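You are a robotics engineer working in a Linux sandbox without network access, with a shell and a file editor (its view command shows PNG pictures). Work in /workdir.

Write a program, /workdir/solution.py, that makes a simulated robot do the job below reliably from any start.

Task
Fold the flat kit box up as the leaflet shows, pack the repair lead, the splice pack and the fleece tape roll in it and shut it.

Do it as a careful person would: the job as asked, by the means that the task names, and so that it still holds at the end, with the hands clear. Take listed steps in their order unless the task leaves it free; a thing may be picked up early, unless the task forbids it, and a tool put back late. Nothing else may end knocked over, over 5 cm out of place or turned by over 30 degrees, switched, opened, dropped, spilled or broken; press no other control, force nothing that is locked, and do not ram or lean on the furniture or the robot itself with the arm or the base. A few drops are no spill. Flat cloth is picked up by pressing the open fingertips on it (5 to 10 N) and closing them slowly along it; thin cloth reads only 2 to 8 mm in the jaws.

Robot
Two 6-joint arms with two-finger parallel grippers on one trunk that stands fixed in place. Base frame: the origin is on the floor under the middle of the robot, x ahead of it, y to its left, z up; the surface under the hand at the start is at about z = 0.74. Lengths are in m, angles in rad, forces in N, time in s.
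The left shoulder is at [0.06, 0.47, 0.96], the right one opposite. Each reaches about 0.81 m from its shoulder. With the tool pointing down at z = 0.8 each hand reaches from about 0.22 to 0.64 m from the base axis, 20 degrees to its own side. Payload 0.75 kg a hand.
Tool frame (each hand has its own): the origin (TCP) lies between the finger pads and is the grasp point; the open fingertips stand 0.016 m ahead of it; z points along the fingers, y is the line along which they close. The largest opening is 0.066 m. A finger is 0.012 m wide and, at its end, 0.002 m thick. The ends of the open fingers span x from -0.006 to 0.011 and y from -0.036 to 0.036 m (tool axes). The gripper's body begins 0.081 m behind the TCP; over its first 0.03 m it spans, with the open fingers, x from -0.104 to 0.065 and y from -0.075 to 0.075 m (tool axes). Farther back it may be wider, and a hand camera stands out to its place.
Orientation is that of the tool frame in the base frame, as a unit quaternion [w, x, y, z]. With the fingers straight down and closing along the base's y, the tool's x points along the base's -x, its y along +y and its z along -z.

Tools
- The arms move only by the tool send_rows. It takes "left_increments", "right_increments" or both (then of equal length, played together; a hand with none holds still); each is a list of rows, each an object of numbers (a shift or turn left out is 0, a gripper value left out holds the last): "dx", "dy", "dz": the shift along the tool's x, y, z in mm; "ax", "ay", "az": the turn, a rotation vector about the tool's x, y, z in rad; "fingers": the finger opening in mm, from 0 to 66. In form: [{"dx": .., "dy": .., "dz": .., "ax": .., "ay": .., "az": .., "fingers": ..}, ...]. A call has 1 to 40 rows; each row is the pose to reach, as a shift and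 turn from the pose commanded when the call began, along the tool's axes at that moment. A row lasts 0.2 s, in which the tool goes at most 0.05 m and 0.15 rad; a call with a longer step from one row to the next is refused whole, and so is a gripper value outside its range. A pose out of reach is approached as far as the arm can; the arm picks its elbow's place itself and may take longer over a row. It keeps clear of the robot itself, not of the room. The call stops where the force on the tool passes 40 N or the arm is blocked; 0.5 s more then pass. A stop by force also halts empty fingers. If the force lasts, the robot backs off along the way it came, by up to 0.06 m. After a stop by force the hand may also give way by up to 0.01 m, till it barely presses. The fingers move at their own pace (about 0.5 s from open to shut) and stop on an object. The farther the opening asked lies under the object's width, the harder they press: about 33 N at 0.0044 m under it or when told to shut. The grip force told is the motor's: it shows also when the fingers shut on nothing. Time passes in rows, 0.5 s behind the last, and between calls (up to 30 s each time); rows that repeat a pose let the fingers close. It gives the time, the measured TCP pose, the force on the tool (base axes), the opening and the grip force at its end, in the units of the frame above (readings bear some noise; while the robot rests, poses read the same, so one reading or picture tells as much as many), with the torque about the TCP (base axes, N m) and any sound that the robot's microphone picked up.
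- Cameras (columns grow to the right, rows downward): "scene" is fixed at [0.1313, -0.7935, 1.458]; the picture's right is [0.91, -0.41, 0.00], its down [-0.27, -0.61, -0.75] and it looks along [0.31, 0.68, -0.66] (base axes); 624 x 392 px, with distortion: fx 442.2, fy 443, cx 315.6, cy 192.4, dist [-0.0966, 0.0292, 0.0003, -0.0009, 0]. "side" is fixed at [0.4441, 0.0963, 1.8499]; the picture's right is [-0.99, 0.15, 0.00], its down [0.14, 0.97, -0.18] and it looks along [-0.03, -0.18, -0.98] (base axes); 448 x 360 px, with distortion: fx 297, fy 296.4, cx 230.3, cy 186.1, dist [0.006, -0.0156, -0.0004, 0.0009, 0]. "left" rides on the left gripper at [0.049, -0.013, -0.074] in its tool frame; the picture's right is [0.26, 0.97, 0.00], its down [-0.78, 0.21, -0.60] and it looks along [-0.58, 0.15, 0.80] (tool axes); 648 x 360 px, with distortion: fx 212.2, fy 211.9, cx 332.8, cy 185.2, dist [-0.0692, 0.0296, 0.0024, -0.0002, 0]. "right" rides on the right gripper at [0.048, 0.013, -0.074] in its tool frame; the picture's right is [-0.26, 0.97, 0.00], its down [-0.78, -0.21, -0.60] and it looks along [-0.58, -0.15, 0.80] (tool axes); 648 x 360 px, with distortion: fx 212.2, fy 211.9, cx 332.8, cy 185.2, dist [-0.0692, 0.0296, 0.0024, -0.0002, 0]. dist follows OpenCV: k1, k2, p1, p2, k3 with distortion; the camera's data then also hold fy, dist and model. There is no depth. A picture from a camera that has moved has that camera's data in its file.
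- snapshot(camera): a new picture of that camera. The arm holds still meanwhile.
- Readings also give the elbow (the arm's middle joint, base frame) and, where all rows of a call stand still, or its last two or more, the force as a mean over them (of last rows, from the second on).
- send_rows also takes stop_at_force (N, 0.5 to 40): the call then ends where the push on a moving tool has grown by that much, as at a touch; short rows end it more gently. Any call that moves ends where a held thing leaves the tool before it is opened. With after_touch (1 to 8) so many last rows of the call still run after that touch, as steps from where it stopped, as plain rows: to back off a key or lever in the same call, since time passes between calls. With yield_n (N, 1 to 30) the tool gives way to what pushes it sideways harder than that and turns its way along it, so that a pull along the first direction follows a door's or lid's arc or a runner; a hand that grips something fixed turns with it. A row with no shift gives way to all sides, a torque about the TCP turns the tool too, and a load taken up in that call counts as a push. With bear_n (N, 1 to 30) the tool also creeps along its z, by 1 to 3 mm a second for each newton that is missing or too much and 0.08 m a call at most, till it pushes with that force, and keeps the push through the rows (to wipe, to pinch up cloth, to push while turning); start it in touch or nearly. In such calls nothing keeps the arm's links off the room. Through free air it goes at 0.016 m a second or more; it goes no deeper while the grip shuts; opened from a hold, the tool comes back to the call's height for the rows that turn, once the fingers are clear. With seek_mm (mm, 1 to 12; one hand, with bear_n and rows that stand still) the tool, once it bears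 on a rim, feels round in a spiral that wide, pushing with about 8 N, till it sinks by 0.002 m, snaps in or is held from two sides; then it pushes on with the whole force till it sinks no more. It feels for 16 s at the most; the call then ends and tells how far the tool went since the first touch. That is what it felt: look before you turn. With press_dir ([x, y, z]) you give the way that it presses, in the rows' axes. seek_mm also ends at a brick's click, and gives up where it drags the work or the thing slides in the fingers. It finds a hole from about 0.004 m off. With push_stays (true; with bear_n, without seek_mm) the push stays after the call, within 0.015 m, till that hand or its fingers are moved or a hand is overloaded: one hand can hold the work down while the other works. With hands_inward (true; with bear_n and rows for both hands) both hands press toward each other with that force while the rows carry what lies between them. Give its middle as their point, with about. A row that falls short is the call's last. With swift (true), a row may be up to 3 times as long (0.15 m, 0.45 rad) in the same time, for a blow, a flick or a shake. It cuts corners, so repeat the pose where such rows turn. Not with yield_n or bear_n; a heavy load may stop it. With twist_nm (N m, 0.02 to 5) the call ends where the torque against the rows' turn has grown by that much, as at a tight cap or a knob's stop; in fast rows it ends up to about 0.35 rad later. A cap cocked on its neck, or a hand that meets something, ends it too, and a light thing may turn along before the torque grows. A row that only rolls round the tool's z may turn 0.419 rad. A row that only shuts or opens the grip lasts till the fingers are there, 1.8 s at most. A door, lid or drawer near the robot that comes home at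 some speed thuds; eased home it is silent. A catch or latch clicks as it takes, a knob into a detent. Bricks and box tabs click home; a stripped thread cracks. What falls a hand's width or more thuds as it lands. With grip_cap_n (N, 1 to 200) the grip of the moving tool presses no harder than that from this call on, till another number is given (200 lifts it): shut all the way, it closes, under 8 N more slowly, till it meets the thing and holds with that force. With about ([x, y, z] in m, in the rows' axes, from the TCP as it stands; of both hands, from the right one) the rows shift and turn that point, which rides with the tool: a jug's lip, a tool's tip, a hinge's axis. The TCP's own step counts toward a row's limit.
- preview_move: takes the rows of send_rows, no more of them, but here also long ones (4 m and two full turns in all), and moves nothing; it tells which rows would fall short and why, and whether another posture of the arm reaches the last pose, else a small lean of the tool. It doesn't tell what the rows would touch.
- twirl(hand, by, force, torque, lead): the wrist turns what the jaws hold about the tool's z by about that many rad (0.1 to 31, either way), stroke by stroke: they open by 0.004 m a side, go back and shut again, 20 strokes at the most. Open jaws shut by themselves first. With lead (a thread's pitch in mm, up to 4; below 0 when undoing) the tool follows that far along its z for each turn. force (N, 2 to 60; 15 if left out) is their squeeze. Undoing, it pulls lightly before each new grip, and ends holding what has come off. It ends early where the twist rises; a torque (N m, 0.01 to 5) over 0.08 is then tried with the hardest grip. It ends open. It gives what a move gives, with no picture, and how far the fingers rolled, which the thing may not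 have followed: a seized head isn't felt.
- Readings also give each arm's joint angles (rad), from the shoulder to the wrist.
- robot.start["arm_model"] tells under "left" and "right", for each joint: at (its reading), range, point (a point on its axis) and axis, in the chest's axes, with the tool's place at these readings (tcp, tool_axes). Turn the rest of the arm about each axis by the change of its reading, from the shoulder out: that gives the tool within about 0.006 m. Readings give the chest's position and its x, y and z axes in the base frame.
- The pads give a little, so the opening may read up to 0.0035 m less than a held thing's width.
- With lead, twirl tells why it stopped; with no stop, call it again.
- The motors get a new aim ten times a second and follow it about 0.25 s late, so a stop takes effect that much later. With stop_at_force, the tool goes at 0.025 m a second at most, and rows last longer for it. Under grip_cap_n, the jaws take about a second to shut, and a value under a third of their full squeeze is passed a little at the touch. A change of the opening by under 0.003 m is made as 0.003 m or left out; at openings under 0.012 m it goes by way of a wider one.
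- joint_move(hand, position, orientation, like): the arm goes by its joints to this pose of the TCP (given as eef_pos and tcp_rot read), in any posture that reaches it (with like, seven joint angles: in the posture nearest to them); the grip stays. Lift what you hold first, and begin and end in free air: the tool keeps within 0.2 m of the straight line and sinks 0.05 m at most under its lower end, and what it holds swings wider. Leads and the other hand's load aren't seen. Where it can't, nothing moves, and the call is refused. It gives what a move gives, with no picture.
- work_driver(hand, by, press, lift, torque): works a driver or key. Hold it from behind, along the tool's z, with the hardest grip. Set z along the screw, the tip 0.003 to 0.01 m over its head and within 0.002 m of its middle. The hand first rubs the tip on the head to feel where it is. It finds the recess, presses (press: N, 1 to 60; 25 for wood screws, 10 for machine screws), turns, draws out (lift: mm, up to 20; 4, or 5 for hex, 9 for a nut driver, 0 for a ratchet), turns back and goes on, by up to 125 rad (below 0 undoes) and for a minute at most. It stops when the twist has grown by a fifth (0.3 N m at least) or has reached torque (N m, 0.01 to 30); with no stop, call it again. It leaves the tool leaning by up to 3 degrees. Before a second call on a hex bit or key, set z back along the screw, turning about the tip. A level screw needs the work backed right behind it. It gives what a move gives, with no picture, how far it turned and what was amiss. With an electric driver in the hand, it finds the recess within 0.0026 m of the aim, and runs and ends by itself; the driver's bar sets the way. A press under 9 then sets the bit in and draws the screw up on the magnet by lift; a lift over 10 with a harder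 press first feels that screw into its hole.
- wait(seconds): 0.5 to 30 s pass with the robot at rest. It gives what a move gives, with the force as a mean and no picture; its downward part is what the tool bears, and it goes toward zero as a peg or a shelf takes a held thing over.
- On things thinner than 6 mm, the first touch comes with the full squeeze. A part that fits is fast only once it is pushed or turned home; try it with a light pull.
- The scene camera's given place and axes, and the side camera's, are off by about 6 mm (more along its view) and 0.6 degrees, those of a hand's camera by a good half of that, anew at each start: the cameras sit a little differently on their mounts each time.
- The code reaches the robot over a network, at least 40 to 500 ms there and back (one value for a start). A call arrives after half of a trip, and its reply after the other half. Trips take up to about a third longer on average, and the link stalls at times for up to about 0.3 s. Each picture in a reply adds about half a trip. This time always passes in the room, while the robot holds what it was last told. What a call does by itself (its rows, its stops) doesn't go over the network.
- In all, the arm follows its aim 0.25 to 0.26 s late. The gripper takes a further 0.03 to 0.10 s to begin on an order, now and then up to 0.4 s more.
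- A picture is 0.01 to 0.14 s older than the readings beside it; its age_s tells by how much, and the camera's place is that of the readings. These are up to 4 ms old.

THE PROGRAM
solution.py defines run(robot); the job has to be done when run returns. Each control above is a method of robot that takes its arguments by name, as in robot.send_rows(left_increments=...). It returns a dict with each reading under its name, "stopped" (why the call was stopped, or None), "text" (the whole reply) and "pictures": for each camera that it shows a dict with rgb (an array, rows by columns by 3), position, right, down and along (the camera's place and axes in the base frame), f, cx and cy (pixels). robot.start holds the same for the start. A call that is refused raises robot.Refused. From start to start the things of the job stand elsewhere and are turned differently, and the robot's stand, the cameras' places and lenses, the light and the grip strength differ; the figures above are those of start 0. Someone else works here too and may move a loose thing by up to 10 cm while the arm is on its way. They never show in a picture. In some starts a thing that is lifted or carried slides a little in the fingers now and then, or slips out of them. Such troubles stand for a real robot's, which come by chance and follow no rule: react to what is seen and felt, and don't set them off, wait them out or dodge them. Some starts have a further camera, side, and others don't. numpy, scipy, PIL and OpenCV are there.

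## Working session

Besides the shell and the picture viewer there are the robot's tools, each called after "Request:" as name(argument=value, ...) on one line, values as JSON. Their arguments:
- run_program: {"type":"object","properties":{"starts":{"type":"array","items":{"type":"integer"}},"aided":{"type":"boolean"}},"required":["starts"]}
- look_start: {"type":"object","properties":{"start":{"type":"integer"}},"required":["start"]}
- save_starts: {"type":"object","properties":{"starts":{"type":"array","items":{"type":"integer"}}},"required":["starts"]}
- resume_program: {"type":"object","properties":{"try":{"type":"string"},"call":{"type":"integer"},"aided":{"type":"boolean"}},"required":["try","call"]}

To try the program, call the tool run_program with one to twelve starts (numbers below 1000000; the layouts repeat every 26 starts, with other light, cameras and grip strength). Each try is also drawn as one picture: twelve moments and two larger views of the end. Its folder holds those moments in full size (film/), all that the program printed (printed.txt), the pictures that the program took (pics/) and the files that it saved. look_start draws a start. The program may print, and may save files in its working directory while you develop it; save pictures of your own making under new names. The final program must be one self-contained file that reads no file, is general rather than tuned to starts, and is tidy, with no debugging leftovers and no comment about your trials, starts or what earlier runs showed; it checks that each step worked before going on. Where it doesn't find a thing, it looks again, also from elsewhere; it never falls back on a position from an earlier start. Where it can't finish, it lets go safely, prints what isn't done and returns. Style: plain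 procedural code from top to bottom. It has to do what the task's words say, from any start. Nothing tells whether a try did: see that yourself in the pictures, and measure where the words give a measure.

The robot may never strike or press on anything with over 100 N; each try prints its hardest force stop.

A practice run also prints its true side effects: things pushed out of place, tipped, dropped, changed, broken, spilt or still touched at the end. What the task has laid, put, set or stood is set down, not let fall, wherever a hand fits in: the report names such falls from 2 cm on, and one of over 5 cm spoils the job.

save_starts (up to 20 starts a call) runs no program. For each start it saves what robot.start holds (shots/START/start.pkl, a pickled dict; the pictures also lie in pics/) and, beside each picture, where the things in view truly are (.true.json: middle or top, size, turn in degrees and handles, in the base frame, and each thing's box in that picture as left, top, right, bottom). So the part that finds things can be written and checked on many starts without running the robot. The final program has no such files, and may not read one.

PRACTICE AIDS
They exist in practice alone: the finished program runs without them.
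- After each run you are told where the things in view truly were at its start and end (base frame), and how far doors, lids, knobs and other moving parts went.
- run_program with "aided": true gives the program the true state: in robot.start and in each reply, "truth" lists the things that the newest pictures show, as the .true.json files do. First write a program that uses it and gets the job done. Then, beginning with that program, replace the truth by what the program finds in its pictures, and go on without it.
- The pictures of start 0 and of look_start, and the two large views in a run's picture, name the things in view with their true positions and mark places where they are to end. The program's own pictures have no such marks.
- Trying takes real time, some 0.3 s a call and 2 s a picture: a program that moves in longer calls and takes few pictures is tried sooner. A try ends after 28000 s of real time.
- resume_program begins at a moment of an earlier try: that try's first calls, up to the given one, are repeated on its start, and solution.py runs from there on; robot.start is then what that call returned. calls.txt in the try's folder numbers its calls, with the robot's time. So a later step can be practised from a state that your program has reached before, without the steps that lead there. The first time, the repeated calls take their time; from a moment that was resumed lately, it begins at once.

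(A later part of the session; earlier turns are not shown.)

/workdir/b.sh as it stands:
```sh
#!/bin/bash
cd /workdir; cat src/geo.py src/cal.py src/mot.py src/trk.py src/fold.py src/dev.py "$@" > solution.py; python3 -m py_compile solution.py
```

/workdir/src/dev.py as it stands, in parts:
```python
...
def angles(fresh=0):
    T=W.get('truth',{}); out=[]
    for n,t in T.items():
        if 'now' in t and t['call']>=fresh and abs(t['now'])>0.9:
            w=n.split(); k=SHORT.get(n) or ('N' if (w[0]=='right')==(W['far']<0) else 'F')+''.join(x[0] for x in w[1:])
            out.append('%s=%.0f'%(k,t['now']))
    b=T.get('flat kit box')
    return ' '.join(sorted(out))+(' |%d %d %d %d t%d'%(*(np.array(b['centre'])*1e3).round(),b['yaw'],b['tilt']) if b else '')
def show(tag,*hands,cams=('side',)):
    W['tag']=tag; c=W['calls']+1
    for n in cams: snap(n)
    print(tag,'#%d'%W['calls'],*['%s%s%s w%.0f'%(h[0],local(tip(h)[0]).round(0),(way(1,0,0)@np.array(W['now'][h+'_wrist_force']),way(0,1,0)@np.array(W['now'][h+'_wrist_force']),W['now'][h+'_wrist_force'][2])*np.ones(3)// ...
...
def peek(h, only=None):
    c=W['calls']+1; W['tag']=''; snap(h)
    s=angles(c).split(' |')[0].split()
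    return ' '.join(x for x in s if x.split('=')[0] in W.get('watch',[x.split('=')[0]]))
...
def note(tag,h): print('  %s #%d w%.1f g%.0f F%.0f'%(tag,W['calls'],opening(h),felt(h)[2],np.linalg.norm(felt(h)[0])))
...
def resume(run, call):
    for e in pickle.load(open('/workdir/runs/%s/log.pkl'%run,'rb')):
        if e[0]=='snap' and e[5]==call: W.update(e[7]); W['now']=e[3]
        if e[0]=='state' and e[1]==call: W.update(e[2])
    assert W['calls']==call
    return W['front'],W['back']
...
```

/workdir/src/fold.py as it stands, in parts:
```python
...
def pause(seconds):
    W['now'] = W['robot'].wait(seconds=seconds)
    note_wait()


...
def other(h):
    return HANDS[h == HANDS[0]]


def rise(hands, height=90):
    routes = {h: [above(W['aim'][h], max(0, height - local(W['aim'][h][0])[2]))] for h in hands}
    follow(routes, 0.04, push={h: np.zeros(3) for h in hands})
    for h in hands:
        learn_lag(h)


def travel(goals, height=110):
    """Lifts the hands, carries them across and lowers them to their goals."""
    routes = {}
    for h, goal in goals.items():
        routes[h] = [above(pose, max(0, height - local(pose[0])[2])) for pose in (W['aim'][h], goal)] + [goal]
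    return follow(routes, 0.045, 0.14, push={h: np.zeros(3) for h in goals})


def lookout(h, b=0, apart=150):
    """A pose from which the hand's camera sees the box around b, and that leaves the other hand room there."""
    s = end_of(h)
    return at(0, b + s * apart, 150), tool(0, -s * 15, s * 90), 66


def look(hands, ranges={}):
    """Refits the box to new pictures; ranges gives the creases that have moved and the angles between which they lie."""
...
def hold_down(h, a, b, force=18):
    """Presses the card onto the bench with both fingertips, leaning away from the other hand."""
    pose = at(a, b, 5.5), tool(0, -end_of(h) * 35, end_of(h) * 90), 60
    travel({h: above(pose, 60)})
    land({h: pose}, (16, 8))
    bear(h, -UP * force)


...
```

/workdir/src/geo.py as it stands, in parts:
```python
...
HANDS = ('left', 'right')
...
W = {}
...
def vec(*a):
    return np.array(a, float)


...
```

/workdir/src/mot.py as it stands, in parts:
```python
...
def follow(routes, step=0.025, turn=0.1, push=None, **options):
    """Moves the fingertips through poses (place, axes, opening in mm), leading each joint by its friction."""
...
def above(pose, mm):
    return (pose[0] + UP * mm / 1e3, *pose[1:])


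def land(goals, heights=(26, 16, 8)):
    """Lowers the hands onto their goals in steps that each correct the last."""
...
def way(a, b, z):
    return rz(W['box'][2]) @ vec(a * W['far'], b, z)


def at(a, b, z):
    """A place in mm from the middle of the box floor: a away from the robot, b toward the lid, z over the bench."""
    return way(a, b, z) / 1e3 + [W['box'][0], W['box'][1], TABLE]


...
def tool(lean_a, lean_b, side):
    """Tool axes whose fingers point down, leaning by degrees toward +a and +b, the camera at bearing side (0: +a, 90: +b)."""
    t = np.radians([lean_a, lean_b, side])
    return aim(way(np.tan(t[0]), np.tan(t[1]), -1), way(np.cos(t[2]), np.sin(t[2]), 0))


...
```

```bash
cd /workdir; cat src/cal.py src/trk.py
```

```text
HALF = [(0, -201.7), (38, -201.7), (39.5, -204.7), (71, -204.7), (72.5, -201.7), (96.2, -201.7), (99, -156.2),
        (99, -149.5), (102.5, -149.5), (102.5, -101.5), (104.5, -101.5), (104.5, -157.2), (137.9, -157.2),
        (147.9, -138.1), (147.9, -98.2), (149.9, -98.2), (149.9, 98.2), (147.9, 98.2), (147.9, 136.1),
        (137.9, 155.5), (104.5, 155.5), (104.5, 101.5), (102.5, 101.5), (102.5, 149.7), (98.5, 149.7), (98.5, 157.7),
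        (111.2, 162.9), (122.7, 175.1), (137.3, 200.7), (137.3, 322.4), (98.2, 338.1), (98.2, 343.3), (93, 343.3),
        (80.8, 384.7), (0, 384.7)]
OUTLINE = np.array(HALF + [(-x, y) for x, y in HALF[-2:0:-1]]) / 1e3
HAND_SPREAD = np.r_[0.02, 0.01, 0.01, 0.035, 0.035, 0.035, 0.005, 0.005, 0.003, 0.003, 0.005, [0.004] * 3]
NUDGE_SPREAD = np.r_[[0.0006] * 3, [0.002] * 3]
MOUNT = {'left': (-0.5438, -0.4179, 1.2643), 'right': (-0.4483, -0.5822, 1.7595)}
FINGER_SHAPES = np.array([[[-9.0, 35.0, -4.0], [-1.6, 33.0, 16.0], [8.7, 33.1, 16.1], [12.4, 42.8, -4.0]],
                          [[-7.6, 34.1, -4.0], [-1.7, 32.9, 16.0], [8.5, 32.9, 16.0], [12.7, 41.0, -4.0]]]) / 1e3
FIXED_SPREAD = np.r_[0.006, 0.006, 0.012, [0.01] * 3]


def outline_samples():
    points, normals = [], []
    for a, b in zip(OUTLINE, np.roll(OUTLINE, -1, 0)):
        length = np.linalg.norm(b - a)
        if length < 0.008 or (0.1 < abs(a[0]) < 0.106 and a[0] == b[0]):
            continue
        t = (b - a) / length
        for s in np.linspace(0.002, length - 0.002, max(2, int(length / 0.005))):
            points.append([*(a + t * s), CARD])
            normals.append([t[1], -t[0], 0])
    return np.array(points), np.array(normals)


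def prepare(pic, name, r):
    u, _, vt = np.linalg.svd(np.array([pic['right'], pic['down'], pic['along']], float).T)
    pic = dict(pic, name=name, told=(np.array(pic['position'], float), u @ vt), nudge=np.zeros(6))
    if name in HANDS:
        pic['q'] = read_joints(name, r)
        pic['opening'] = r[name + '_grip_width']
    rgb = cv2.GaussianBlur(pic['rgb'].astype(np.float32), (0, 0), 0.6)
    pic['red'], pic['value'] = rgb[..., 0].copy(), rgb.max(2)
    pic['warm'] = (rgb[..., 0] - rgb[..., 2]) / (rgb[..., 0] + rgb[..., 2] + 30)
    return pic


def bent(h, q, cal):
    load = vec(0, np.sin(q[1] + 0.2) + 0.7 * np.sin(q[1] + q[2]) - 1.3, np.sin(q[1] + q[2]) - 0.9, 0, 0, 0)
    return q + cal[:6] + load * vec(0, cal[6], cal[7], 0, 0, 0)


def mount(h, cal):
    R = rv(MOUNT[h])
    return vec(0.0487, 0.013 * SIGN[h], -0.0742) + R @ cal[-6:-3], R @ rv(cal[-3:])


def camera(pic, cal=None, nudge=None):
    name = pic['name']
    cal = W['cal'][name] if cal is None else cal
    nudge = pic['nudge'] if nudge is None else nudge
    if name in HANDS:
        (p, R), (c, M) = fk(name, bent(name, pic['q'], cal)), mount(name, cal)
        c, R = p + R @ c, R @ M
    else:
        c, R = pic['told']
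        c, R = c + R @ cal[:3], R @ rv(cal[3:])
    return c + nudge[:3], rv(nudge[3:]) @ R


def finger_edges(h, opening):
    points, ahead = [], []
    for shape, side in zip(FINGER_SHAPES, (SIGN[h], -SIGN[h])):
        g = (shape + [0, opening / 2 - 0.033, 0]) * [1, side, 1]
        for a, b, count in zip(g, g[1:], (8, 5, 8)):
            for t in np.linspace(0.17, 0.85, count):
                points.append(a + (b - a) * t)
                ahead.append(unit(b - a) * side)
    return np.array(points), np.array(ahead)


def finger_targets(pic, cal, reach):
    points, ahead = finger_edges(pic['name'], pic['opening'])
    c, R = mount(pic['name'], cal)
    uv = project(pic, (points - c) @ R)
    along = project(pic, (points + ahead * 1e-3 - c) @ R) - uv
    n = along[:, ::-1] * [1, -1] / np.linalg.norm(along, axis=1)[:, None]
    s = np.arange(-reach - 2, reach + 2.01, 0.5)
    value = sample(pic['value'], uv[:, None] + n[:, None] * s[None, :, None])
    ok, shift = peak((value[:, 6:-2] - value[:, 2:-6]) * (value[:, :-8] < 70), s[4:-4], 20)
    return points[ok], (uv + n * shift[:, None])[ok], n[ok]


def peak(rise, s, least):
    k = np.argmax(rise * (1 - 0.3 * np.abs(s) / s[-1]), 1)
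    i = np.arange(len(k))
    ok = (rise[i, k] > least) & (k > 0) & (k < len(s) - 1)
    k = np.clip(k, 1, len(s) - 2)
    a, b, c = rise[i, k - 1], rise[i, k], rise[i, k + 1]
    return ok, s[k] + (s[1] - s[0]) * np.clip(0.5 * (a - c) / np.minimum(a - 2 * b + c, -1e-6), -1, 1)


def placed(box, points):
    return points @ rz(box[2]).T + [box[0], box[1], TABLE]


def find_blank(pics):
    step = 0.005
    X, Y = np.meshgrid(np.arange(-0.1, 1.0, step), np.arange(-0.8, 0.8, step))
    grid = np.stack([X, Y, 0 * X + TABLE], -1)
    votes = np.zeros(X.shape, np.float32)
    for pic in pics:
        c, R = camera(pic)
        q = (grid - c) @ R
        uv = project(pic, q)
        warm, red = sample(pic['warm'], uv), sample(pic['red'], uv)
        votes += in_view(pic, q, uv) * (1.0 * ((warm > 0.1) & (red > 90)) - (warm < -0.12))
    best = (-1e9, None)
    for yaw in np.radians(np.arange(0, 360, 2)):
        shape = np.zeros((181, 181), np.uint8)
        corners = (OUTLINE - [0, 0.09]) @ rz(yaw)[:2, :2].T / step + 90
        cv2.fillPoly(shape, [np.round(corners * 16).astype(np.int32)], 1, shift=4)
        pattern = 3.0 * shape - 2.0 * cv2.dilate(shape, np.ones((9, 9)))
        score = cv2.matchTemplate(votes, pattern.astype(np.float32), cv2.TM_CCORR) / shape.sum()
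        i, j = np.unravel_index(score.argmax(), score.shape)
        if score[i, j] > best[0]:
            best = (score[i, j], vec(X[i + 90, j + 90] + 0.09 * np.sin(yaw), Y[i + 90, j + 90] - 0.09 * np.cos(yaw), yaw))
    return best[1] if best[0] > 0.3 else None


def edge_targets(pic, cam, points, normals, reach):
    c, R = cam
    q = (points - c) @ R
    uv = project(pic, q)
    along = project(pic, (points + np.cross([0, 0, 1e-3], normals) - c) @ R) - uv
    n = along[:, ::-1] * [1, -1] / (np.linalg.norm(along, axis=1)[:, None] + 1e-9)
    n *= np.sign(((project(pic, (points + normals * 1e-3 - c) @ R) - uv) * n).sum(1))[:, None]
    s = np.arange(-reach - 4, reach + 4.01, 0.5)
    line = uv[:, None] + n[:, None] * s[None, :, None]
    warm, red = sample(pic['warm'], line), sample(pic['red'], line)
    drop = (red[:, 6:-10] - red[:, 10:-6]) * (warm[:, :-16] > 0.07) * (warm[:, 16:] < -0.04)
    ok, shift = peak(drop, s[8:-8], 12)
    return ok & in_view(pic, q, uv, 5), uv + n * shift[:, None], n


def linearise(miss, y):
    r = miss(y)
    return r, np.stack([miss(y + e * 1e-5) - r for e in np.eye(len(y))], 1) * 1e5


def calibrate(pics, reaches):
    names = list(W['cal'])
    spread = np.concatenate([[0.05, 0.05, 0.2]] + [HAND_SPREAD if n in HANDS else FIXED_SPREAD for n in names]
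                            + [NUDGE_SPREAD * (1 if p['name'] in HANDS else 0.01) for p in pics])
    ends = 3 + np.cumsum([0] + [len(W['cal'][n]) for n in names])
    x = np.concatenate([W['box']] + [W['cal'][n] for n in names] + [p['nudge'] for p in pics])
    mean = np.r_[x[:3], np.zeros(len(x) - 3)]
    points, normals = outline_samples()
    for reach in reaches:
        A, b, misses = np.diag(spread ** -2.0), (mean - x) / spread ** 2, []
        for i, pic in enumerate(pics):
            k = names.index(pic['name'])
            own = np.r_[0:3, ends[k]:ends[k + 1], ends[-1] + 6 * i + np.arange(6)]
            y = x[own]
            span = reach if pic['name'] in HANDS else max(3, reach / 3)
            ok, target, n = edge_targets(pic, camera(pic, y[3:-6], y[-6:]), placed(y, points), normals @ rz(y[2]).T, span)
            if pic['name'] in HANDS:
                tips, tip_target, tip_n = finger_targets(pic, y[3:-6], min(reach, 16))

            def miss(y):
                c, R = camera(pic, y[3:-6], y[-6:])
                r = ((project(pic, (placed(y, points[ok]) - c) @ R) - target[ok]) * n[ok]).sum(1)
                if pic['name'] in HANDS:
                    c, R = mount(pic['name'], y[3:-6])
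                    r = np.r_[r, ((project(pic, (tips - c) @ R) - tip_target) * tip_n).sum(1)]
                return r
            if ok.sum() < 20:
                continue
            r, J = linearise(miss, y)
            w = 1 / (1 + (r / max(0.6, span / 5)) ** 2) / max(1.5, span / 2) ** 2
            A[np.ix_(own, own)] += J.T @ (J * w[:, None])
            b[own] -= J.T @ (w * r)
            misses.append((pic['name'], int(ok.sum()), round(float(np.median(np.abs(r))), 2)))
        x = x + np.linalg.solve(A, b)
    W['box'] = x[:3]
    W['cal'] = {n: x[ends[k]:ends[k + 1]] for k, n in enumerate(names)}
    for pic, nudge in zip(pics, x[ends[-1]:].reshape(-1, 6)):
        pic['nudge'] = nudge
    return misses


def both(half):
    return half + [(-a, b) for a, b in half[::-1]]


# Each panel of the blank, in mm: the panel it hangs on, its crease's distance from the floor's middle,
# the way it lies from that crease, and its outline.
PANELS = {
    'floor': (None, 0, (0, 0), both([(101.5, -101.5), (101.5, 101.5)])),
    'front': ('floor', 101.5, (0, -1), both([(102.5, -101.5), (102.5, -149.5)])),
    'top': ('front', 149.5, (0, -1), both([(99, -149.5), (99, -156.2)])),
    'inner': ('top', 156.2, (0, -1), both([(99, -156.2), (96.2, -201.7), (72.5, -201.7), (71, -204.7), (39.5, -204.7), (38, -201.7)])),
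    'back': ('floor', 101.5, (0, 1), both([(102.5, 101.5), (102.5, 149.7)])),
    'lid': ('back', 149.7, (0, 1), both([(98.3, 149.7), (98.3, 342.7)])),
    'flap': ('lid', 342.7, (0, 1), both([(93, 342.7), (80.8, 384.7)]))}
for side, s in (('near', -1), ('far', 1)):
    PANELS[side + ' side'] = ('floor', 101.5, (s, 0), np.array([(101.5, -98.2), (149.9, -98.2), (149.9, 98.2), (101.5, 98.2)]) * [s, 1])
    PANELS[side + ' front ear'] = (side + ' side', 98.2, (0, -1), np.array(
        [(104.5, -98.2), (104.5, -157.2), (137.9, -157.2), (147.9, -138.1), (147.9, -98.2)]) * [s, 1])
    PANELS[side + ' back ear'] = (side + ' side', 98.2, (0, 1), np.array(
        [(104.5, 98.2), (104.5, 155.5), (137.9, 155.5), (147.9, 136.1), (147.9, 98.2)]) * [s, 1])
    PANELS[side + ' wing'] = ('lid', 97, (s, 0), np.array(
        [(97, 157.7), (98.5, 157.7), (111.2, 162.9), (122.7, 175.1), (137.3, 200.7), (137.3, 322.4), (97, 338.5)]) * [s, 1])
NAMES = list(PANELS)
SLOT = np.array([(38, -96.8), (73, -96.8), (73, -92.8), (38, -92.8)])


def panel_samples():
    """Points along the panels' edges, their outward normals and their panels; and a map of the flat blank's panels."""
    points, normals, owners, chart = [], [], [], np.full((1300, 700), -1, np.int16)
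    shapes = [(k, np.array(PANELS[name][3], float), 1) for k, name in enumerate(NAMES)]
    for k, corners, solid in shapes + [(0, SLOT * [s, 1], -1) for s in (1, -1)]:
        cv2.fillPoly(chart, [np.round(corners * 2 + [350, 450]).astype(np.int32)], k if solid > 0 else -1)
        turning = solid * np.sign(cv2.contourArea(corners.astype(np.float32), True))
        for a, b in zip(corners, np.roll(corners, -1, 0)):
            length = np.linalg.norm(b - a)
            t = (b - a) / length
            for s in np.linspace(3, length - 3, max(2, int(length / 6))) if length > 10 else ():
                points.append([*(a + t * s), 0])
                normals.append(vec(t[1], -t[0], 0) * turning)
                owners.append(k)
    return np.array(points), np.array(normals), np.array(owners), chart


EDGE_POINTS, EDGE_NORMALS, EDGE_OWNERS, CHART = panel_samples()


def frames(state):
    """For each panel the turn and shift that take its flat mid-plane (mm) to its place in the room (m)."""
    turns, shifts = [rz(state[2]) * [W['far'], 1, 1] / 1e3], [vec(state[0], state[1], TABLE + CARD / 2)]
    for name, angle in zip(NAMES[1:], state[3:]):
        parent, distance, out = PANELS[name][:3]
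        out, k = vec(*out, 0), NAMES.index(parent)
        R = (np.eye(3) + (np.cos(angle) - 1) * (np.outer(out, out) + np.outer(UP, UP))
             + np.sin(angle) * (np.outer(UP, out) - np.outer(out, UP)))
        shifts.append(shifts[k] + turns[k] @ (out - R @ out) * distance)
        turns.append(turns[k] @ R)
    return np.array(turns), np.array(shifts)


def box_state():
    return np.r_[W['box'], np.radians([W['fold'][name] for name in NAMES[1:]])]


def in_room(state, points, owners):
    turns, shifts = frames(state)
    return np.einsum('nij,nj->ni', turns[owners], points) + shifts[owners]


def first_hit(state, eye, targets):
    """Which panel a ray from the eye to each target meets first (-1: none), and at what share of the way."""
    turns, shifts = frames(state)
    start = np.einsum('kji,kj->ki', turns, eye - shifts) * 1e6
    ray = np.einsum('kji,nj->nki', turns, targets - eye) * 1e6
    share = -start[:, 2] / np.where(np.abs(ray[..., 2]) < 1e-9, 1e-9, ray[..., 2])
    spot = np.clip((start[:, :2] + ray[..., :2] * share[..., None]) * 2 + [350.5, 450.5], 0, [699, 1299]).astype(int)
    share = np.where((CHART[spot[..., 1], spot[..., 0]] == np.arange(len(NAMES))) & (share > 0), share, np.inf)
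    return np.where(np.isfinite(share.min(1)), share.argmin(1), -1), share.min(1)


def visible_edges(pic, state):
    """The edge points that the picture should show, their pixels and normals, and whether card lies behind them."""
    c, R = camera(pic)
    middle = in_room(state, EDGE_POINTS, EDGE_OWNERS)
    ahead = in_room(state, EDGE_POINTS + np.cross(UP, EDGE_NORMALS), EDGE_OWNERS) - middle
    across = np.cross(ahead, middle - c)
    across /= np.linalg.norm(across, axis=1)[:, None] + 1e-12
    flat = np.einsum('nji,nj->ni', frames(state)[0][EDGE_OWNERS], across) * 1e3
    facing = (flat * EDGE_NORMALS).sum(1)
    across, flat = across * np.sign(facing)[:, None], flat * np.sign(facing)[:, None]
    points = EDGE_POINTS + np.outer(np.sign(flat[:, 2]), UP) * 1.5
    rim = in_room(state, points, EDGE_OWNERS)
    q = (rim - c) @ R
    uv = project(pic, q)
    along = project(pic, (rim + ahead - c) @ R) - uv
    n = along[:, ::-1] * [1, -1] / (np.linalg.norm(along, axis=1)[:, None] + 1e-9)
    n *= np.sign(((project(pic, (rim + across * 1e-3 - c) @ R) - uv) * n).sum(1))[:, None]
    behind, share = first_hit(state, c, middle + across * 0.0025)
    seen = in_view(pic, q, uv, 5) & (first_hit(state, c, middle)[1] > 0.985) & (share > 1.08)
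    return points[seen], EDGE_OWNERS[seen], uv[seen], n[seen], behind[seen] >= 0


def edge_strength(pic, uv, n, on_card, reach):
    """How much the picture looks like the card's edge at each step along the normals."""
    s = np.arange(-reach - 4, reach + 4.01, 0.5)
    line = uv[:, None] + n[:, None] * s[None, :, None]
    warm, shade = sample(pic['warm'], line), np.log(sample(pic['red'], line) + 20)
    card = np.maximum(warm[:, :-16], warm[:, 4:-12]) > 0.07
    against_bench = (warm[:, 6:-10] - warm[:, 10:-6]) * (np.minimum(warm[:, 12:-4], warm[:, 16:]) < 0.04) * (sample(pic['value'], line)[:, 16:] > 45)
    against_card = 0.5 * np.abs(shade[:, 6:-10] - shade[:, 10:-6]) * (warm[:, 16:] > 0.07)
    return np.where(on_card[:, None], against_card, against_bench) * card, s[8:-8]


def family(names):
    """The numbers of these panels and of all that hang on them."""
    members = []
    for k, name in enumerate(NAMES):
        if name in names or (k and NAMES.index(PANELS[name][0]) in members):
            members.append(k)
    return members


def fit_box(pics, loose=(), reaches=(14, 9, 5, 3), unknown=(), drift=1.0):
    """Fits the box's place and its creases' angles to the edges in the pictures; loose creases may have moved far."""
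    state = mean = box_state()
    spread = np.r_[0.01 * drift, 0.01 * drift, 0.05 * drift, [0.3 if name in loose else 0.01 for name in NAMES[1:]]]
    for reach in reaches:
        A, b, found, wanted = np.diag(spread ** -2.0), (mean - state) / spread ** 2, 0, 1
        for pic in pics:
            points, owners, uv, n, on_card = visible_edges(pic, state)
            if len(points) < 10:
                continue
            ok, shift = peak(*edge_strength(pic, uv, n, on_card, reach), 0.07)
            ok &= ~np.isin(owners, family(unknown))
            if ok.sum() < 10:
                continue
            c, R = camera(pic)
            target = (uv + n * shift[:, None])[ok]
            r, J = linearise(lambda y: ((project(pic, (in_room(y, points[ok], owners[ok]) - c) @ R) - target) * n[ok]).sum(1), state)
            w = np.where(on_card[ok], 0.3, 1) / (1 + (r / max(1, reach / 4)) ** 2) / max(2, reach / 2) ** 2
            A, b = A + J.T @ (J * w[:, None]), b - J.T @ (w * r)
            found, wanted = found + (np.abs(r) < 2).sum(), wanted + len(points)
        state = state + np.linalg.solve(A, b)
    W['box'], W['fold'] = state[:3], dict(zip(NAMES[1:], np.degrees(state[3:])))
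    return found / wanted


def find_fold(pics, name, low, high):
    """Sets a crease to the angle at which its panel's edges agree best with the pictures."""
    angles, scores = np.arange(low, high + 1, 2.0), []
    for W['fold'][name] in angles:
        scores.append(0)
        for pic in pics:
            points, owners, uv, n, on_card = visible_edges(pic, box_state())
            own = np.isin(owners, family([name]))
            if own.any():
                strength = edge_strength(pic, uv[own], n[own], on_card[own], 2)[0].max(1)
                scores[-1] += (np.minimum(strength, 0.2) - 0.03).sum()
    W['fold'][name] = angles[np.argmax(scores)]
    return max(scores)
```

```bash
cd /workdir; cat src/dev.py; for f in e19 e20 e21 e22 e23 e24 e25; do echo "## $f"; cat src/$f.py; done; cat sheet.py; ls runs | tail; ls runs/044_start0
```

```text
SHORT={'inner wall':'in','wall top':'top','front wall':'fw','back wall':'bw','lid':'lid','lid flap':'flap'}
def slim(r):
    return {k: v for k, v in r.items() if k not in ('pictures', 'arm_model')}
def note_move(r, options):
    W['calls']=W.get('calls',0)+1
    LOG.append(('move', dict(W['cmd']), slim(r), options, W['calls']))
    extra = [l for l in r['text'].split('\n') if not l.startswith(('left_', 'right_', 'clock', 'chest', 'left joints', 'right joints','stops so far'))]
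    if (extra or r['stopped']) and 'left the tool' not in r['text']: print('  call', W['calls'], ' '.join(extra).replace('(the readings are from after the stop)','').replace('; the commanded pose is now the measured one','').replace('the force on the tool passed its limit','force')[:200])
def note_snap(name, r):
    W['calls']=W.get('calls',0)+1
    if 'truth' in r: W.setdefault('truth',{}).update({t['name'].replace('flat kit box ', ''): dict(t,call=W['calls']) for t in r['truth']})
    LOG.append(('snap', name, r['pictures'][name], slim(W['now']), r.get('truth'), W['calls'], W.get('tag'), state()))
def state():
    return pickle.loads(pickle.dumps({k:v for k,v in W.items() if k not in ('robot','now','pics')}))
def angles(fresh=0):
    T=W.get('truth',{}); out=[]
    for n,t in T.items():
        if 'now' in t and t['call']>=fresh and abs(t['now'])>0.9:
            w=n.split(); k=SHORT.get(n) or ('N' if (w[0]=='right')==(W['far']<0) else 'F')+''.join(x[0] for x in w[1:])
            out.append('%s=%.0f'%(k,t['now']))
    b=T.get('flat kit box')
    return ' '.join(sorted(out))+(' |%d %d %d %d t%d'%(*(np.array(b['centre'])*1e3).round(),b['yaw'],b['tilt']) if b else '')
def show(tag,*hands,cams=('side',)):
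    W['tag']=tag; c=W['calls']+1
    for n in cams: snap(n)
    print(tag,'#%d'%W['calls'],*['%s%s%s w%.0f'%(h[0],local(tip(h)[0]).round(0),(way(1,0,0)@np.array(W['now'][h+'_wrist_force']),way(0,1,0)@np.array(W['now'][h+'_wrist_force']),W['now'][h+'_wrist_force'][2])*np.ones(3)//1,W['now'][h+'_grip_width']*1e3) for h in hands],angles(c))
def save():
    pickle.dump(LOG, open('log.pkl', 'wb'))
def run(robot):
    try:
        begin(robot); W['calls']=0; LOG.append(('start',robot.start)); main()
    finally: save()
def start_up():
    robot=W['robot']
    pics=[prepare(p,n,robot.start) for n,p in robot.start['pictures'].items()]
    W['box']=find_blank(pics); calibrate(pics,(30,25,20,12,8,5,4,3,3))
    W['aim']={h:(*tip(h),66) for h in HANDS}
    for x,y,z,yaw,lx,ly in [(0.36,0.2,0.92,1.5,0,0),(0.46,0.16,0.88,2.2,0.2,0.3),(0.36,0.16,0.86,0.6,-0.3,0.1),(0.40,0.2,0.90,1.5,0.5,0.3),(0.40,0.16,0.85,1.5,-0.5,0.0)]:
        follow({h:[(vec(x,-SIGN[h]*y,z),rz(SIGN[h]*yaw)@ry(-ly)@rx(SIGN[h]*lx)@np.diag([-1.,1,-1]),66)] for h in HANDS},0.04,0.13)
        for h in HANDS: learn_lag(h)
        pics+=[snap(h) for h in HANDS]
    calibrate(pics,(20,12,8,5,4,3,3,3)); W['aim']={h:(*tip(h),66) for h in HANDS}
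    print('box',W['box']*1e3)
    W['front'],W['back']=take_sides()
    return take_sides()
def retrack(h,reaches=(14,8,4,3)):
    pic=snap(h); pts,nr=outline_samples()
    for reach in reaches:
        y=W['box']; ok,tg,n=edge_targets(pic,camera(pic),placed(y,pts),nr@rz(y[2]).T,reach); cc,RR=camera(pic)
        r,J=linearise(lambda y:((project(pic,(placed(y,pts[ok])-cc)@RR)-tg[ok])*n[ok]).sum(1),y); w=1/(1+r**2)
        W['box']=y-np.linalg.solve(J.T@(J*w[:,None])+np.diag([1e3,1e3,1e2]),J.T@(w*r))
def peek(h, only=None):
    c=W['calls']+1; W['tag']=''; snap(h)
    s=angles(c).split(' |')[0].split()
    return ' '.join(x for x in s if x.split('=')[0] in W.get('watch',[x.split('=')[0]]))
TN={'inner':'inner wall','top':'wall top','front':'front wall','back':'back wall','lid':'lid','flap':'lid flap'}
def tname(n):
    if n in TN: return TN[n]
    w=n.split(); return ('right ' if (w[0]=='near')==(W['far']<0) else 'left ')+' '.join(w[1:]).replace('wing','lid wing')
def true_fold(n):
    t=W.get('truth',{}).get(tname(n)); return '%.0f%s'%(t['now'],'' if t['call']>W['calls']-3 else '?') if t else '-'
def note_wait(): W['calls']+=1
def note(tag,h): print('  %s #%d w%.1f g%.0f F%.0f'%(tag,W['calls'],opening(h),felt(h)[2],np.linalg.norm(felt(h)[0])))
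def note_fit(q,names):
    b=W.get('truth',{}).get('flat kit box')
    print('fit #%d q%.2f'%(W['calls'],q),'%.0f %.0f %.1f'%(*W['box'][:2]*1e3,np.degrees(W['box'][2])),'d%.0f %.0f %.1f'%(*(W['box'][:2]-b['centre'][:2])*1e3,(np.degrees(W['box'][2])-b['yaw']+180)%360-180) if b else '',*['%s %.0f/%s'%(''.join(x[:2] for x in n.split()),W['fold'][n],true_fold(n)) for n in names])
    LOG.append(('state',W['calls'],state()))
def resume(run, call):
    for e in pickle.load(open('/workdir/runs/%s/log.pkl'%run,'rb')):
        if e[0]=='snap' and e[5]==call: W.update(e[7]); W['now']=e[3]
        if e[0]=='state' and e[1]==call: W.update(e[2])
    assert W['calls']==call
    return W['front'],W['back']
def _cloud():
    pts=[]
    for (x0,x1),(y0,y1),(z0,z1) in [((-28,28),(-76,76),(-105,-72)),((25,61),(-25,25),(-92,-70)),((-115,-40),(-23,23),(-152,-92)),((-35,35),(-35,35),(-230,-105)),((-26,26),(-50,50),(-72,-45)),((-8,12),(-36,36),(-45,16))]:
        g=np.stack(np.meshgrid(*[np.linspace(a,b,int((b-a)/14)+2) for a,b in ((x0,x1),(y0,y1),(z0,z1))]),-1).reshape(-1,3)
        pts.append(g[(g==[x0,y0,z0]).any(1)|(g==[x1,y1,z1]).any(1)])
    return np.vstack(pts)/1e3
CLOUD=_cloud(); _send=send
def send(paths,**o):
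    from scipy.spatial import cKDTree
    n=max(map(len,paths.values())); worst=1
    def real(h,p,R): return fk(h,bent(h,ik(h,p,R),W['cal'][h]))
    for i in list(range(0,n,3))+[n-1]:
        P=[real(h,*(paths[h][min(i,len(paths[h])-1)][:2] if h in paths else W['cmd'][h])) for h in HANDS]
        if np.linalg.norm(P[0][0]-P[1][0])<0.3:
            worst=min(worst,cKDTree(P[0][0]+CLOUD@P[0][1].T).query(P[1][0]+CLOUD@P[1][1].T,distance_upper_bound=0.03)[0].min())
    if worst<0.016: print('  NEAR %.0f call %d'%(worst*1e3,W['calls']+1))
    far=max(stretch(h,*x[:2]) for h in paths for x in paths[h])
    if far>0.597: print('  STRETCH %.3f call %d'%(far,W['calls']+1))
    return _send(paths,**o)
## e19
def main():
    F,L=resume('031_start0',231)
    W['watch']=['Ns','Fs','Nfe','Ffe','in','top','fw']
    raise_front(F)
    roll_front(F)
    move(F,W['aim'][F][0],None,30,push={F:np.zeros(3)})
    move(L,W['aim'][L][0],None,30,push={L:np.zeros(3)})
    note('open %s'%peek(L),F)
    rise(HANDS)
    survey()
    show('end',cams=('side','scene'))
## e20
def main():
    F,L=resume('037_start0',282)
    W['watch']=['Ns','Fs','Nfe','Ffe','in','top','fw']
    def pose(z,w,lean=0): return by_finger(at(0,-97,z),tool(0,lean,180),way(0,-1,0),w)
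    follow({F:[pose(20,33,-4),pose(9,36,0)]},step=0.004,push={F:way(0,3,0)})
    note('deep %s'%peek(L),F)
    for w in (28,22,16,10,0,0):
        p,R,_=pose(9,max(w,10))
        follow({F:[(p,R,w)]*3},step=0.004)
        note('close %d %s'%(w,peek(L)),F)
    if opening(F)>12:
        for lean in (4,8,12,16):
            p,R,_=pose(9,opening(F)-3,lean)
            follow({F:[(p,R,0)]*2},step=0.004)
            note('lean %d %s'%(lean,peek(L)),F)
            if opening(F)<12: break
    move(F,W['aim'][F][0],None,30,push={F:np.zeros(3)})
    move(L,W['aim'][L][0],None,30,push={L:np.zeros(3)})
    note('open %s'%peek(L),F)
    rise(HANDS)
    W['fold'].update(front=90,top=90,inner=90)
    survey()
    show('end',cams=('side','scene'))
## e21
def main():
    F,L=resume('038_start0',302)
    W['watch']=['Ns','Fs','Nfe','Ffe','in','top','fw']
    def pose(z,w,lean=0): return by_finger(at(0,-97,z),tool(0,lean,180),way(0,-1,0),w)
    for lean in (8,10,12,6,2,-2,-6,-10):
        p,R,_=pose(9,max(opening(F)-3,8),lean)
        follow({F:[(p,R,0)]*3},step=0.004)
        note('lean %d %s'%(lean,peek(L)),F)
    move(F,W['aim'][F][0],None,30,push={F:np.zeros(3)})
    move(L,W['aim'][L][0],None,30,push={L:np.zeros(3)})
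    note('open %s'%peek(L),F)
    rise(HANDS)
    W['fold'].update(front=90,top=90,inner=90)
    survey()
    show('end',cams=('side','scene'))
## e22
CR = {'near side': dict(place=(-101.5, -50), out=(-1, 0), length=48.4, tool=(0, 0, -90), view=150),
      'far side': dict(place=(101.5, -80), out=(1, 0), length=48.4, tool=(0, 12, -90), view=150),
      'near wing': dict(place=(-97, 270), out=(-1, 0), length=40.3, tool=(0, 0, 90), view=330),
      'far wing': dict(place=(97, 295), out=(1, 0), length=40.3, tool=(0, 0, 90), view=330)}
def jaws(crease, tilt, width, inset):
    out, upright = way(*crease['out'], 0), tool(*crease['tool'])
    R = rv(np.cross(out, UP) * np.radians(tilt)) @ upright
    return by_finger(at(*crease['place'], 3 + 5 * abs(upright[2, 0])) - out * inset / 1e3, R, -out, width)
def fz(h,c):
    out=way(*c['out'],0); p,R=tip(h); y=R[:,1]*np.sign(R[:,1]@out)
    return local(p-y*opening(h)/2e3), local(p+y*opening(h)/2e3), np.degrees(np.arcsin(y[2])), felt(h)[1]@np.cross(out,UP)
def scan(h,n):
    c=CR[n]; ins=60-c['length']
    travel({h:above(jaws(c,-7,66,ins),60)},80); land({h:above(jaws(c,-7,66,ins),5)})
    s=n
    for t in (-7,-6,-5,-4,-3,-2,-1,0,1,0,-1,-2,-3,-4,-5):
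        follow({h:[above(jaws(c,t,66,ins),max(0,-3-66*np.sin(np.radians(t))))]},push={h:-UP*18})
        a,b,tt,m=fz(h,c); s+='\n %d: %.1f z1 %.1f z2 %.1f m %.2f x %.1f'%(t,tt,a[2],b[2],m,a[0])
    print(s); rise([h])
def main():
    F,L=resume('029_start0',35)
    travel({L:parking(L)})
    scan(F,'near side'); scan(F,'far side')
    travel({F:parking(F)})
    scan(L,'near wing'); scan(L,'far wing')
## e23
def main():
    F,L=resume('029_start0',35)
    W['watch']=['Ns','Fs','Nlw','Flw']; W['cap']=(9,7)
    travel({L:lookout(L,200)})
    print(crease_up(F,'far side',135,74))
    travel({F:lookout(F,100)})
    print(crease_up(L,'far wing',152,84))
## e24
def main():
    F,L=resume('039_start0',325)
    W['watch']=['Nlw','Flw']
    print(crease_up(L,'near wing',155,85))
    print(crease_up(L,'far wing',155,85))
    show('end',cams=('side','scene'))
## e25
def main():
    F,L=resume('043_start0',509); W['station']=0.12
    W['watch']=['flap','lid','bw']
    print(crease_up(L,'flap',105,50))
    show('end',cams=('side','scene'))
import sys,pickle,cv2,numpy as np
# usage: sheet.py run [camera filter] [first call] [last call] -> v/a.jpg
L=pickle.load(open(sys.argv[1]+'/log.pkl','rb'))
cams=sys.argv[2].split(',') if len(sys.argv)>2 else None
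calls=[int(x) for x in sys.argv[3].split(',')] if len(sys.argv)>3 and ',' in sys.argv[3] else None
lo,hi=(int(x) for x in sys.argv[3].split('-')) if len(sys.argv)>3 and '-' in sys.argv[3] else (0,9999)
cols=int(sys.argv[4]) if len(sys.argv)>4 else 2
ims=[]
for e in L:
    if e[0]=='snap' and (not cams or cams==['all'] or e[1] in cams) and lo<=e[5]<=hi and (not calls or e[5] in calls):
        im=np.ascontiguousarray(e[2]['rgb'][...,::-1]); c=np.zeros((392,648,3),np.uint8); c[:im.shape[0],:im.shape[1]]=im
        cv2.putText(c,'%d %s %s'%(e[5],e[1],e[6]),(4,385),0,0.6,(0,255,255),2); ims.append(c)
while len(ims)%cols: ims.append(ims[0]*0)
S=np.vstack([np.hstack(ims[i:i+cols]) for i in range(0,len(ims),cols)])
if S.shape[1]>1500: S=cv2.resize(S,None,fx=1500/S.shape[1],fy=1500/S.shape[1],interpolation=cv2.INTER_AREA)
cv2.imwrite('v/a.jpg',S); print(S.shape)
035_start0
036_start0
037_start0
038_start0
039_start0
040_start0
041_start0
042_start0
043_start0
044_start0
calls.txt
film
film.png
log.pkl
pics
printed.txt
solution.py
```

```bash
cd /workdir; cat runs/044_start0/printed.txt; python3 sheet.py runs/044_start0 all 560-570 2; ls start0/pics; ls shots/0 shots/0/pics
```

```text
fit #520 q0.69 397 118 180.8 d9 2 -0.2
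  bench -2.8 #533 w65.4 g0 F13
  prise -3 -7.7 #534 w53.3 g13 F24
  prise 20 -8.7 #535 w50.8 g14 F37
  prise 40 -25.4 #536 w29.8 g0 F22
fit #541 q0.75 397 130 181.1 d8 2 0.1 fl 15/16
  lift flap=51 #554 w66.0 g0 F13
  top flap=106 #558 w66.0 g0 F11
fit #565 q0.67 396 137 180.7 d9 3 -0.3 fl 60/64
True
end #567 Fbe=83 Flw=97 Fs=89 Nbe=83 Nlw=92 Ns=90 flap=64 in=99 top=80 |387 134 742 -179 t0
(784, 1296, 3)
000_left.json
000_left.png
000_right.json
000_right.png
000_scene.json
000_scene.png
000_side.json
000_side.png
shots/0:
pics
start.pkl

shots/0/pics:
000_left.json
000_left.png
000_left.true.json
000_right.json
000_right.png
000_right.true.json
000_scene.json
000_scene.png
000_scene.true.json
000_side.json
000_side.png
000_side.true.json
```

View /workdir/v/a.jpg

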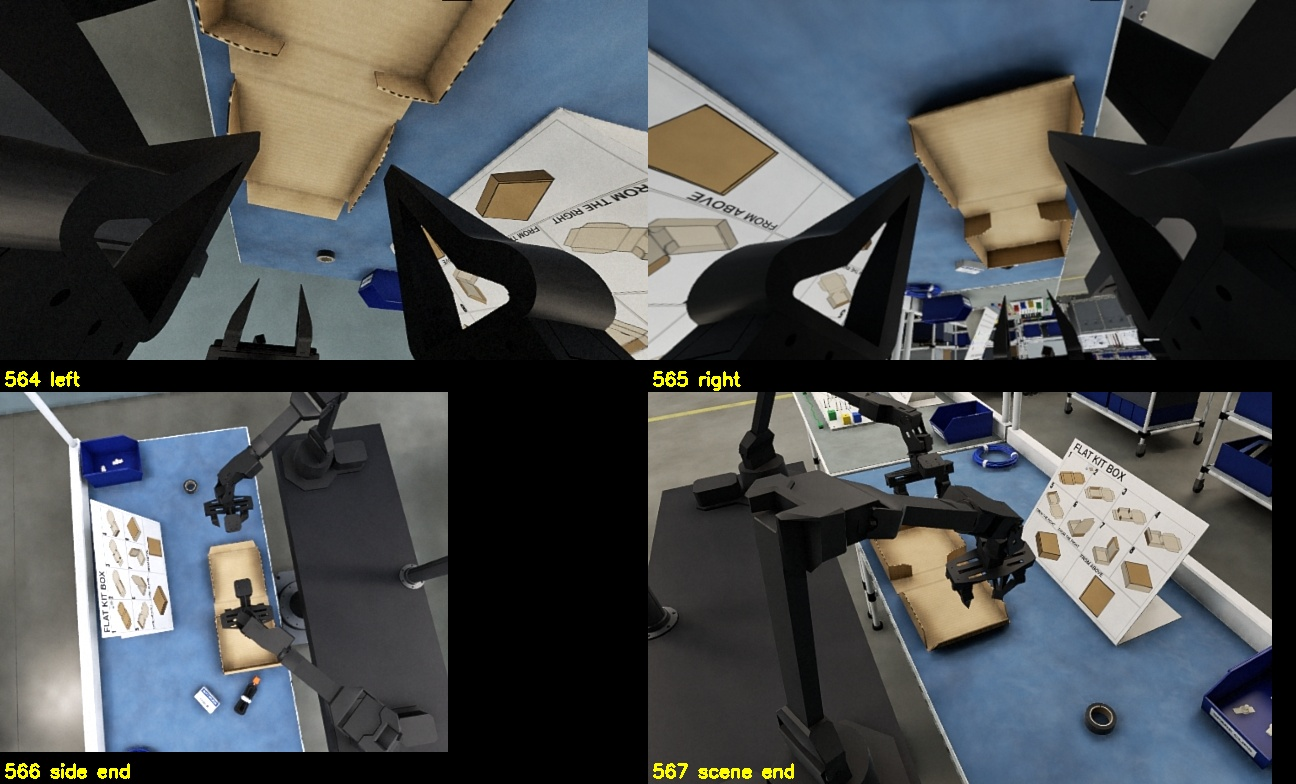

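```bash
cd /workdir
cat > src/lid.py <<'EOF'


def lid_point(back, lid, r):
    """Where (b, z) the lid's outer face lies r mm from its crease, with the back wall and the lid at these angles."""
    t = np.radians([back, back + lid])
    return vec(101.5, 1.5) + vec(np.cos(t) @ [48.2, r] + 1.5 * np.sin(t[1]), np.sin(t) @ [48.2, r] - 1.5 * np.cos(t[1]))


def lid_pusher(back, lid, r, lean=55):
    return at(0, *lid_point(back, lid, r)), tool(0, -lean, 90), 50


def raise_lid(h):
    """Hooks the fingertips under the flap and swings the lid and the back wall upright."""
    travel({h: lookout(h, 40, 300)})
    hold_down(other(h), 0, 40, 18)
    start = at(0, 366, 6), tool(0, -38, 90), 50
    travel({h: above(start, 60)}, 80)
    land({h: start}, (20, 9))
    follow({h: [(at(0, 350, 6), None, None)]}, step=0.004, push={h: way(0, -5, 0)})
    note('hook %s' % peek(other(h)), h)
    for leg in ([(4, 199, 38), (8, 198, 40), (12, 196, 42)], [(18, 193, 46), (25, 188, 50), (35, 182, 55)], [(k, 175, 55) for k in (45, 55, 65, 75, 85, 94)]):
        follow({h: [lid_pusher(back, 0, r, lean) for back, r, lean in leg]}, step=0.012, push={h: way(0, -3, 0) * (leg[0][0] < 10)})
        note('lid %s' % peek(other(h)), h)
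    pause(10)
    follow({h: [lid_pusher(back, 0, 175) for back in (80, 65, 50, 35, 25)] + [lid_pusher(25, 0, 250)]})
    note('lid %s' % peek(other(h)), h)
    rise([other(h)], 70)
EOF
sed -i 's#src/fold.py src/dev.py#src/fold.py src/lid.py src/dev.py#' b.sh
cat > src/e26.py <<'EOF'
def main():
    F,L=resume('044_start0',565); W['station']=0.12
    W['watch']=['flap','lid','bw','Nbe','Ns']
    raise_lid(L)
    show('end',cams=('side','scene'))
    travel({F:lookout(F,0,170)})
    look(HANDS,{'back':(0,90)})
    show('end',cams=('side','scene'))
EOF
./b.sh src/e26.py
```

```text
(no output)
```

Request:
resume_program(try="044_start0", call=565, aided=true)

```text
start 0: the program ran to its end; ended at 1028 s after 29 calls; force stops 1, the hardest at 40 N; side effects: none; picture: runs/045_start0/film.png
truly, at the start (base frame, m): flat kit box middle [0.423, -0.054, 0.741], turned -179.0 degrees; repair lead middle [0.415, 0.324, 0.75], turned -129.0 degrees; flat kit box inside top [0.423, -0.056, 0.743], turned -179.0 degrees; splice pack middle [0.558, 0.316, 0.751], turned 127.0 degrees; fleece tape roll middle [0.518, -0.493, 0.749], turned 78.0 degrees; flat kit box inner wall middle [0.42, 0.126, 0.741], turned to 0.0 degrees (shut 90.0, open 0.0); flat kit box wall top middle [0.42, 0.099, 0.741], turned to -0.0 degrees (shut 90.0, open 0.0); flat kit box front wall middle [0.421, 0.072, 0.741], turned to -0.0 degrees (shut 90.0, open 0.0); flat kit box right front ear middle [0.295, 0.071, 0.741], turned to -0.0 degrees (shut 90.0, open 0.0); flat kit box left front ear middle [0.546, 0.076, 0.741], turned to -0.0 degrees (shut 90.0, open 0.0); flat kit box right back ear middle [0.3, -0.182, 0.741], turned to 0.0 degrees (shut 90.0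, open 0.0); flat kit box right side middle [0.297, -0.057, 0.741], turned to 0.0 degrees (shut 90.0, open 0.0); flat kit box back wall middle [0.426, -0.18, 0.741], turned to -0.0 degrees (shut 90.0, open 0.0); flat kit box right lid wing middle [0.312, -0.306, 0.741], turned to 0.0 degrees (shut 90.0, open 0.0); flat kit box left side middle [0.549, -0.052, 0.741], turned to 0.0 degrees (shut 90.0, open 0.0); flat kit box lid middle [0.428, -0.3, 0.741], turned to 0.0 degrees (shut 90.0, open 0.0)
truly, at the end (base frame, m): flat kit box middle [0.383, 0.18, 0.741], turned -180.0 degrees; repair lead middle [0.413, 0.337, 0.75], turned -139.0 degrees; flat kit box inside top [0.383, 0.178, 0.743], turned -180.0 degrees; splice pack middle [0.558, 0.316, 0.751], turned 127.0 degrees; fleece tape roll middle [0.518, -0.493, 0.749], turned 78.0 degrees; flat kit box wall top middle [0.383, 0.278, 0.79], turned to 79.8 degrees (shut 90.0, open 0.0); flat kit box front wall middle [0.382, 0.282, 0.766], turned to 89.5 degrees (shut 90.0, open 0.0); flat kit box inner wall middle [0.383, 0.275, 0.767], turned to 99.2 degrees (shut 90.0, open 0.0); flat kit box lid flap middle [0.386, -0.177, 0.755], turned to 42.4 degrees (shut 90.0, open 0.0); flat kit box left side middle [0.485, 0.181, 0.766], turned to 88.7 degrees (shut 90.0, open 0.0); flat kit box right side middle [0.282, 0.179, 0.766], turned to 90.4 degrees (shut 90.0, open 0.0); flat kit box lid middle [0.385, -0.066, 0.742], turned to -0.2 degrees (shut 90.0, open 0.0); flat kit box right lid wing middle [0.289, -0.07, 0.76], turned to 92.1 degrees (shut 90.0, open 0.0); flat kit box left lid wing middle [0.48, -0.069, 0.76], turned to 97.4 degrees (shut 90.0, open 0.0); flat kit box left back ear middle [0.459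, 0.079, 0.766], turned to 83.3 degrees (shut 90.0, open 0.0); flat kit box right back ear middle [0.309, 0.078, 0.765], turned to 83.1 degrees (shut 90.0, open 0.0)
truly, parts that move: flat kit box inner wall turns from 90 (shut) to 0 (open) degrees: 0 at the start, 0 to 99.2 on the way, 99.2 at the end; flat kit box wall top turns from 90 (shut) to 0 (open) degrees: -0 at the start, -0 to 79.8 on the way, 79.8 at the end; flat kit box front wall turns from 90 (shut) to 0 (open) degrees: -0 at the start, -0 to 89.5 on the way, 89.5 at the end; flat kit box right front ear turns from 90 (shut) to 0 (open) degrees: -0 at the start, -0 to -0 on the way, -0 at the end; flat kit box left front ear turns from 90 (shut) to 0 (open) degrees: -0 at the start, -0 to -0 on the way, -0 at the end; flat kit box right back ear turns from 90 (shut) to 0 (open) degrees: 0 at the start, 0 to 83.3 on the way, 83.1 at the end; flat kit box right side turns from 90 (shut) to 0 (open) degrees: 0 at the start, 0 to 90.6 on the way, 90.4 at the end; flat kit box back wall turns from 90 (shut) to 0 (open) degrees: -0 at the start, -0.6 to 0.7 on the way, 0.1 at the end
  call 574 stopped in row 1 (right hand): force at 40 N 
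  hook Nbe=83 Ns=90 flap=24 #577 w49.9 g0 F12
  lid Nbe=83 Ns=90 flap=42 #579 w49.9 g0 F14
  lid Nbe=83 Ns=90 flap=42 #581 w49.9 g0 F9
  lid Nbe=83 Ns=90 flap=42 #583 w49.9 g0 F15
  lid Nbe=83 Ns=90 flap=42 #586 w49.9 g0 F13
  resync [-11. -56. -14.  19.  -0.   4.] #587 w61.7 g0 F9
end #589 Fbe=83 Flw=97 Fs=89 Nbe=83 Nlw=92 Ns=90 flap=42 in=99 top=80 |383 180 741 -180 t0
fit #592 q0.46 394 174 180.5 d11 -6 0.5 ba 0/0?
end #594 Fbe=83 Flw=97 Fs=89 Nbe=83 Nlw=92 Ns=90 flap=42 fw=90 in=99 top=80 |383 180 741 -180 t0
```

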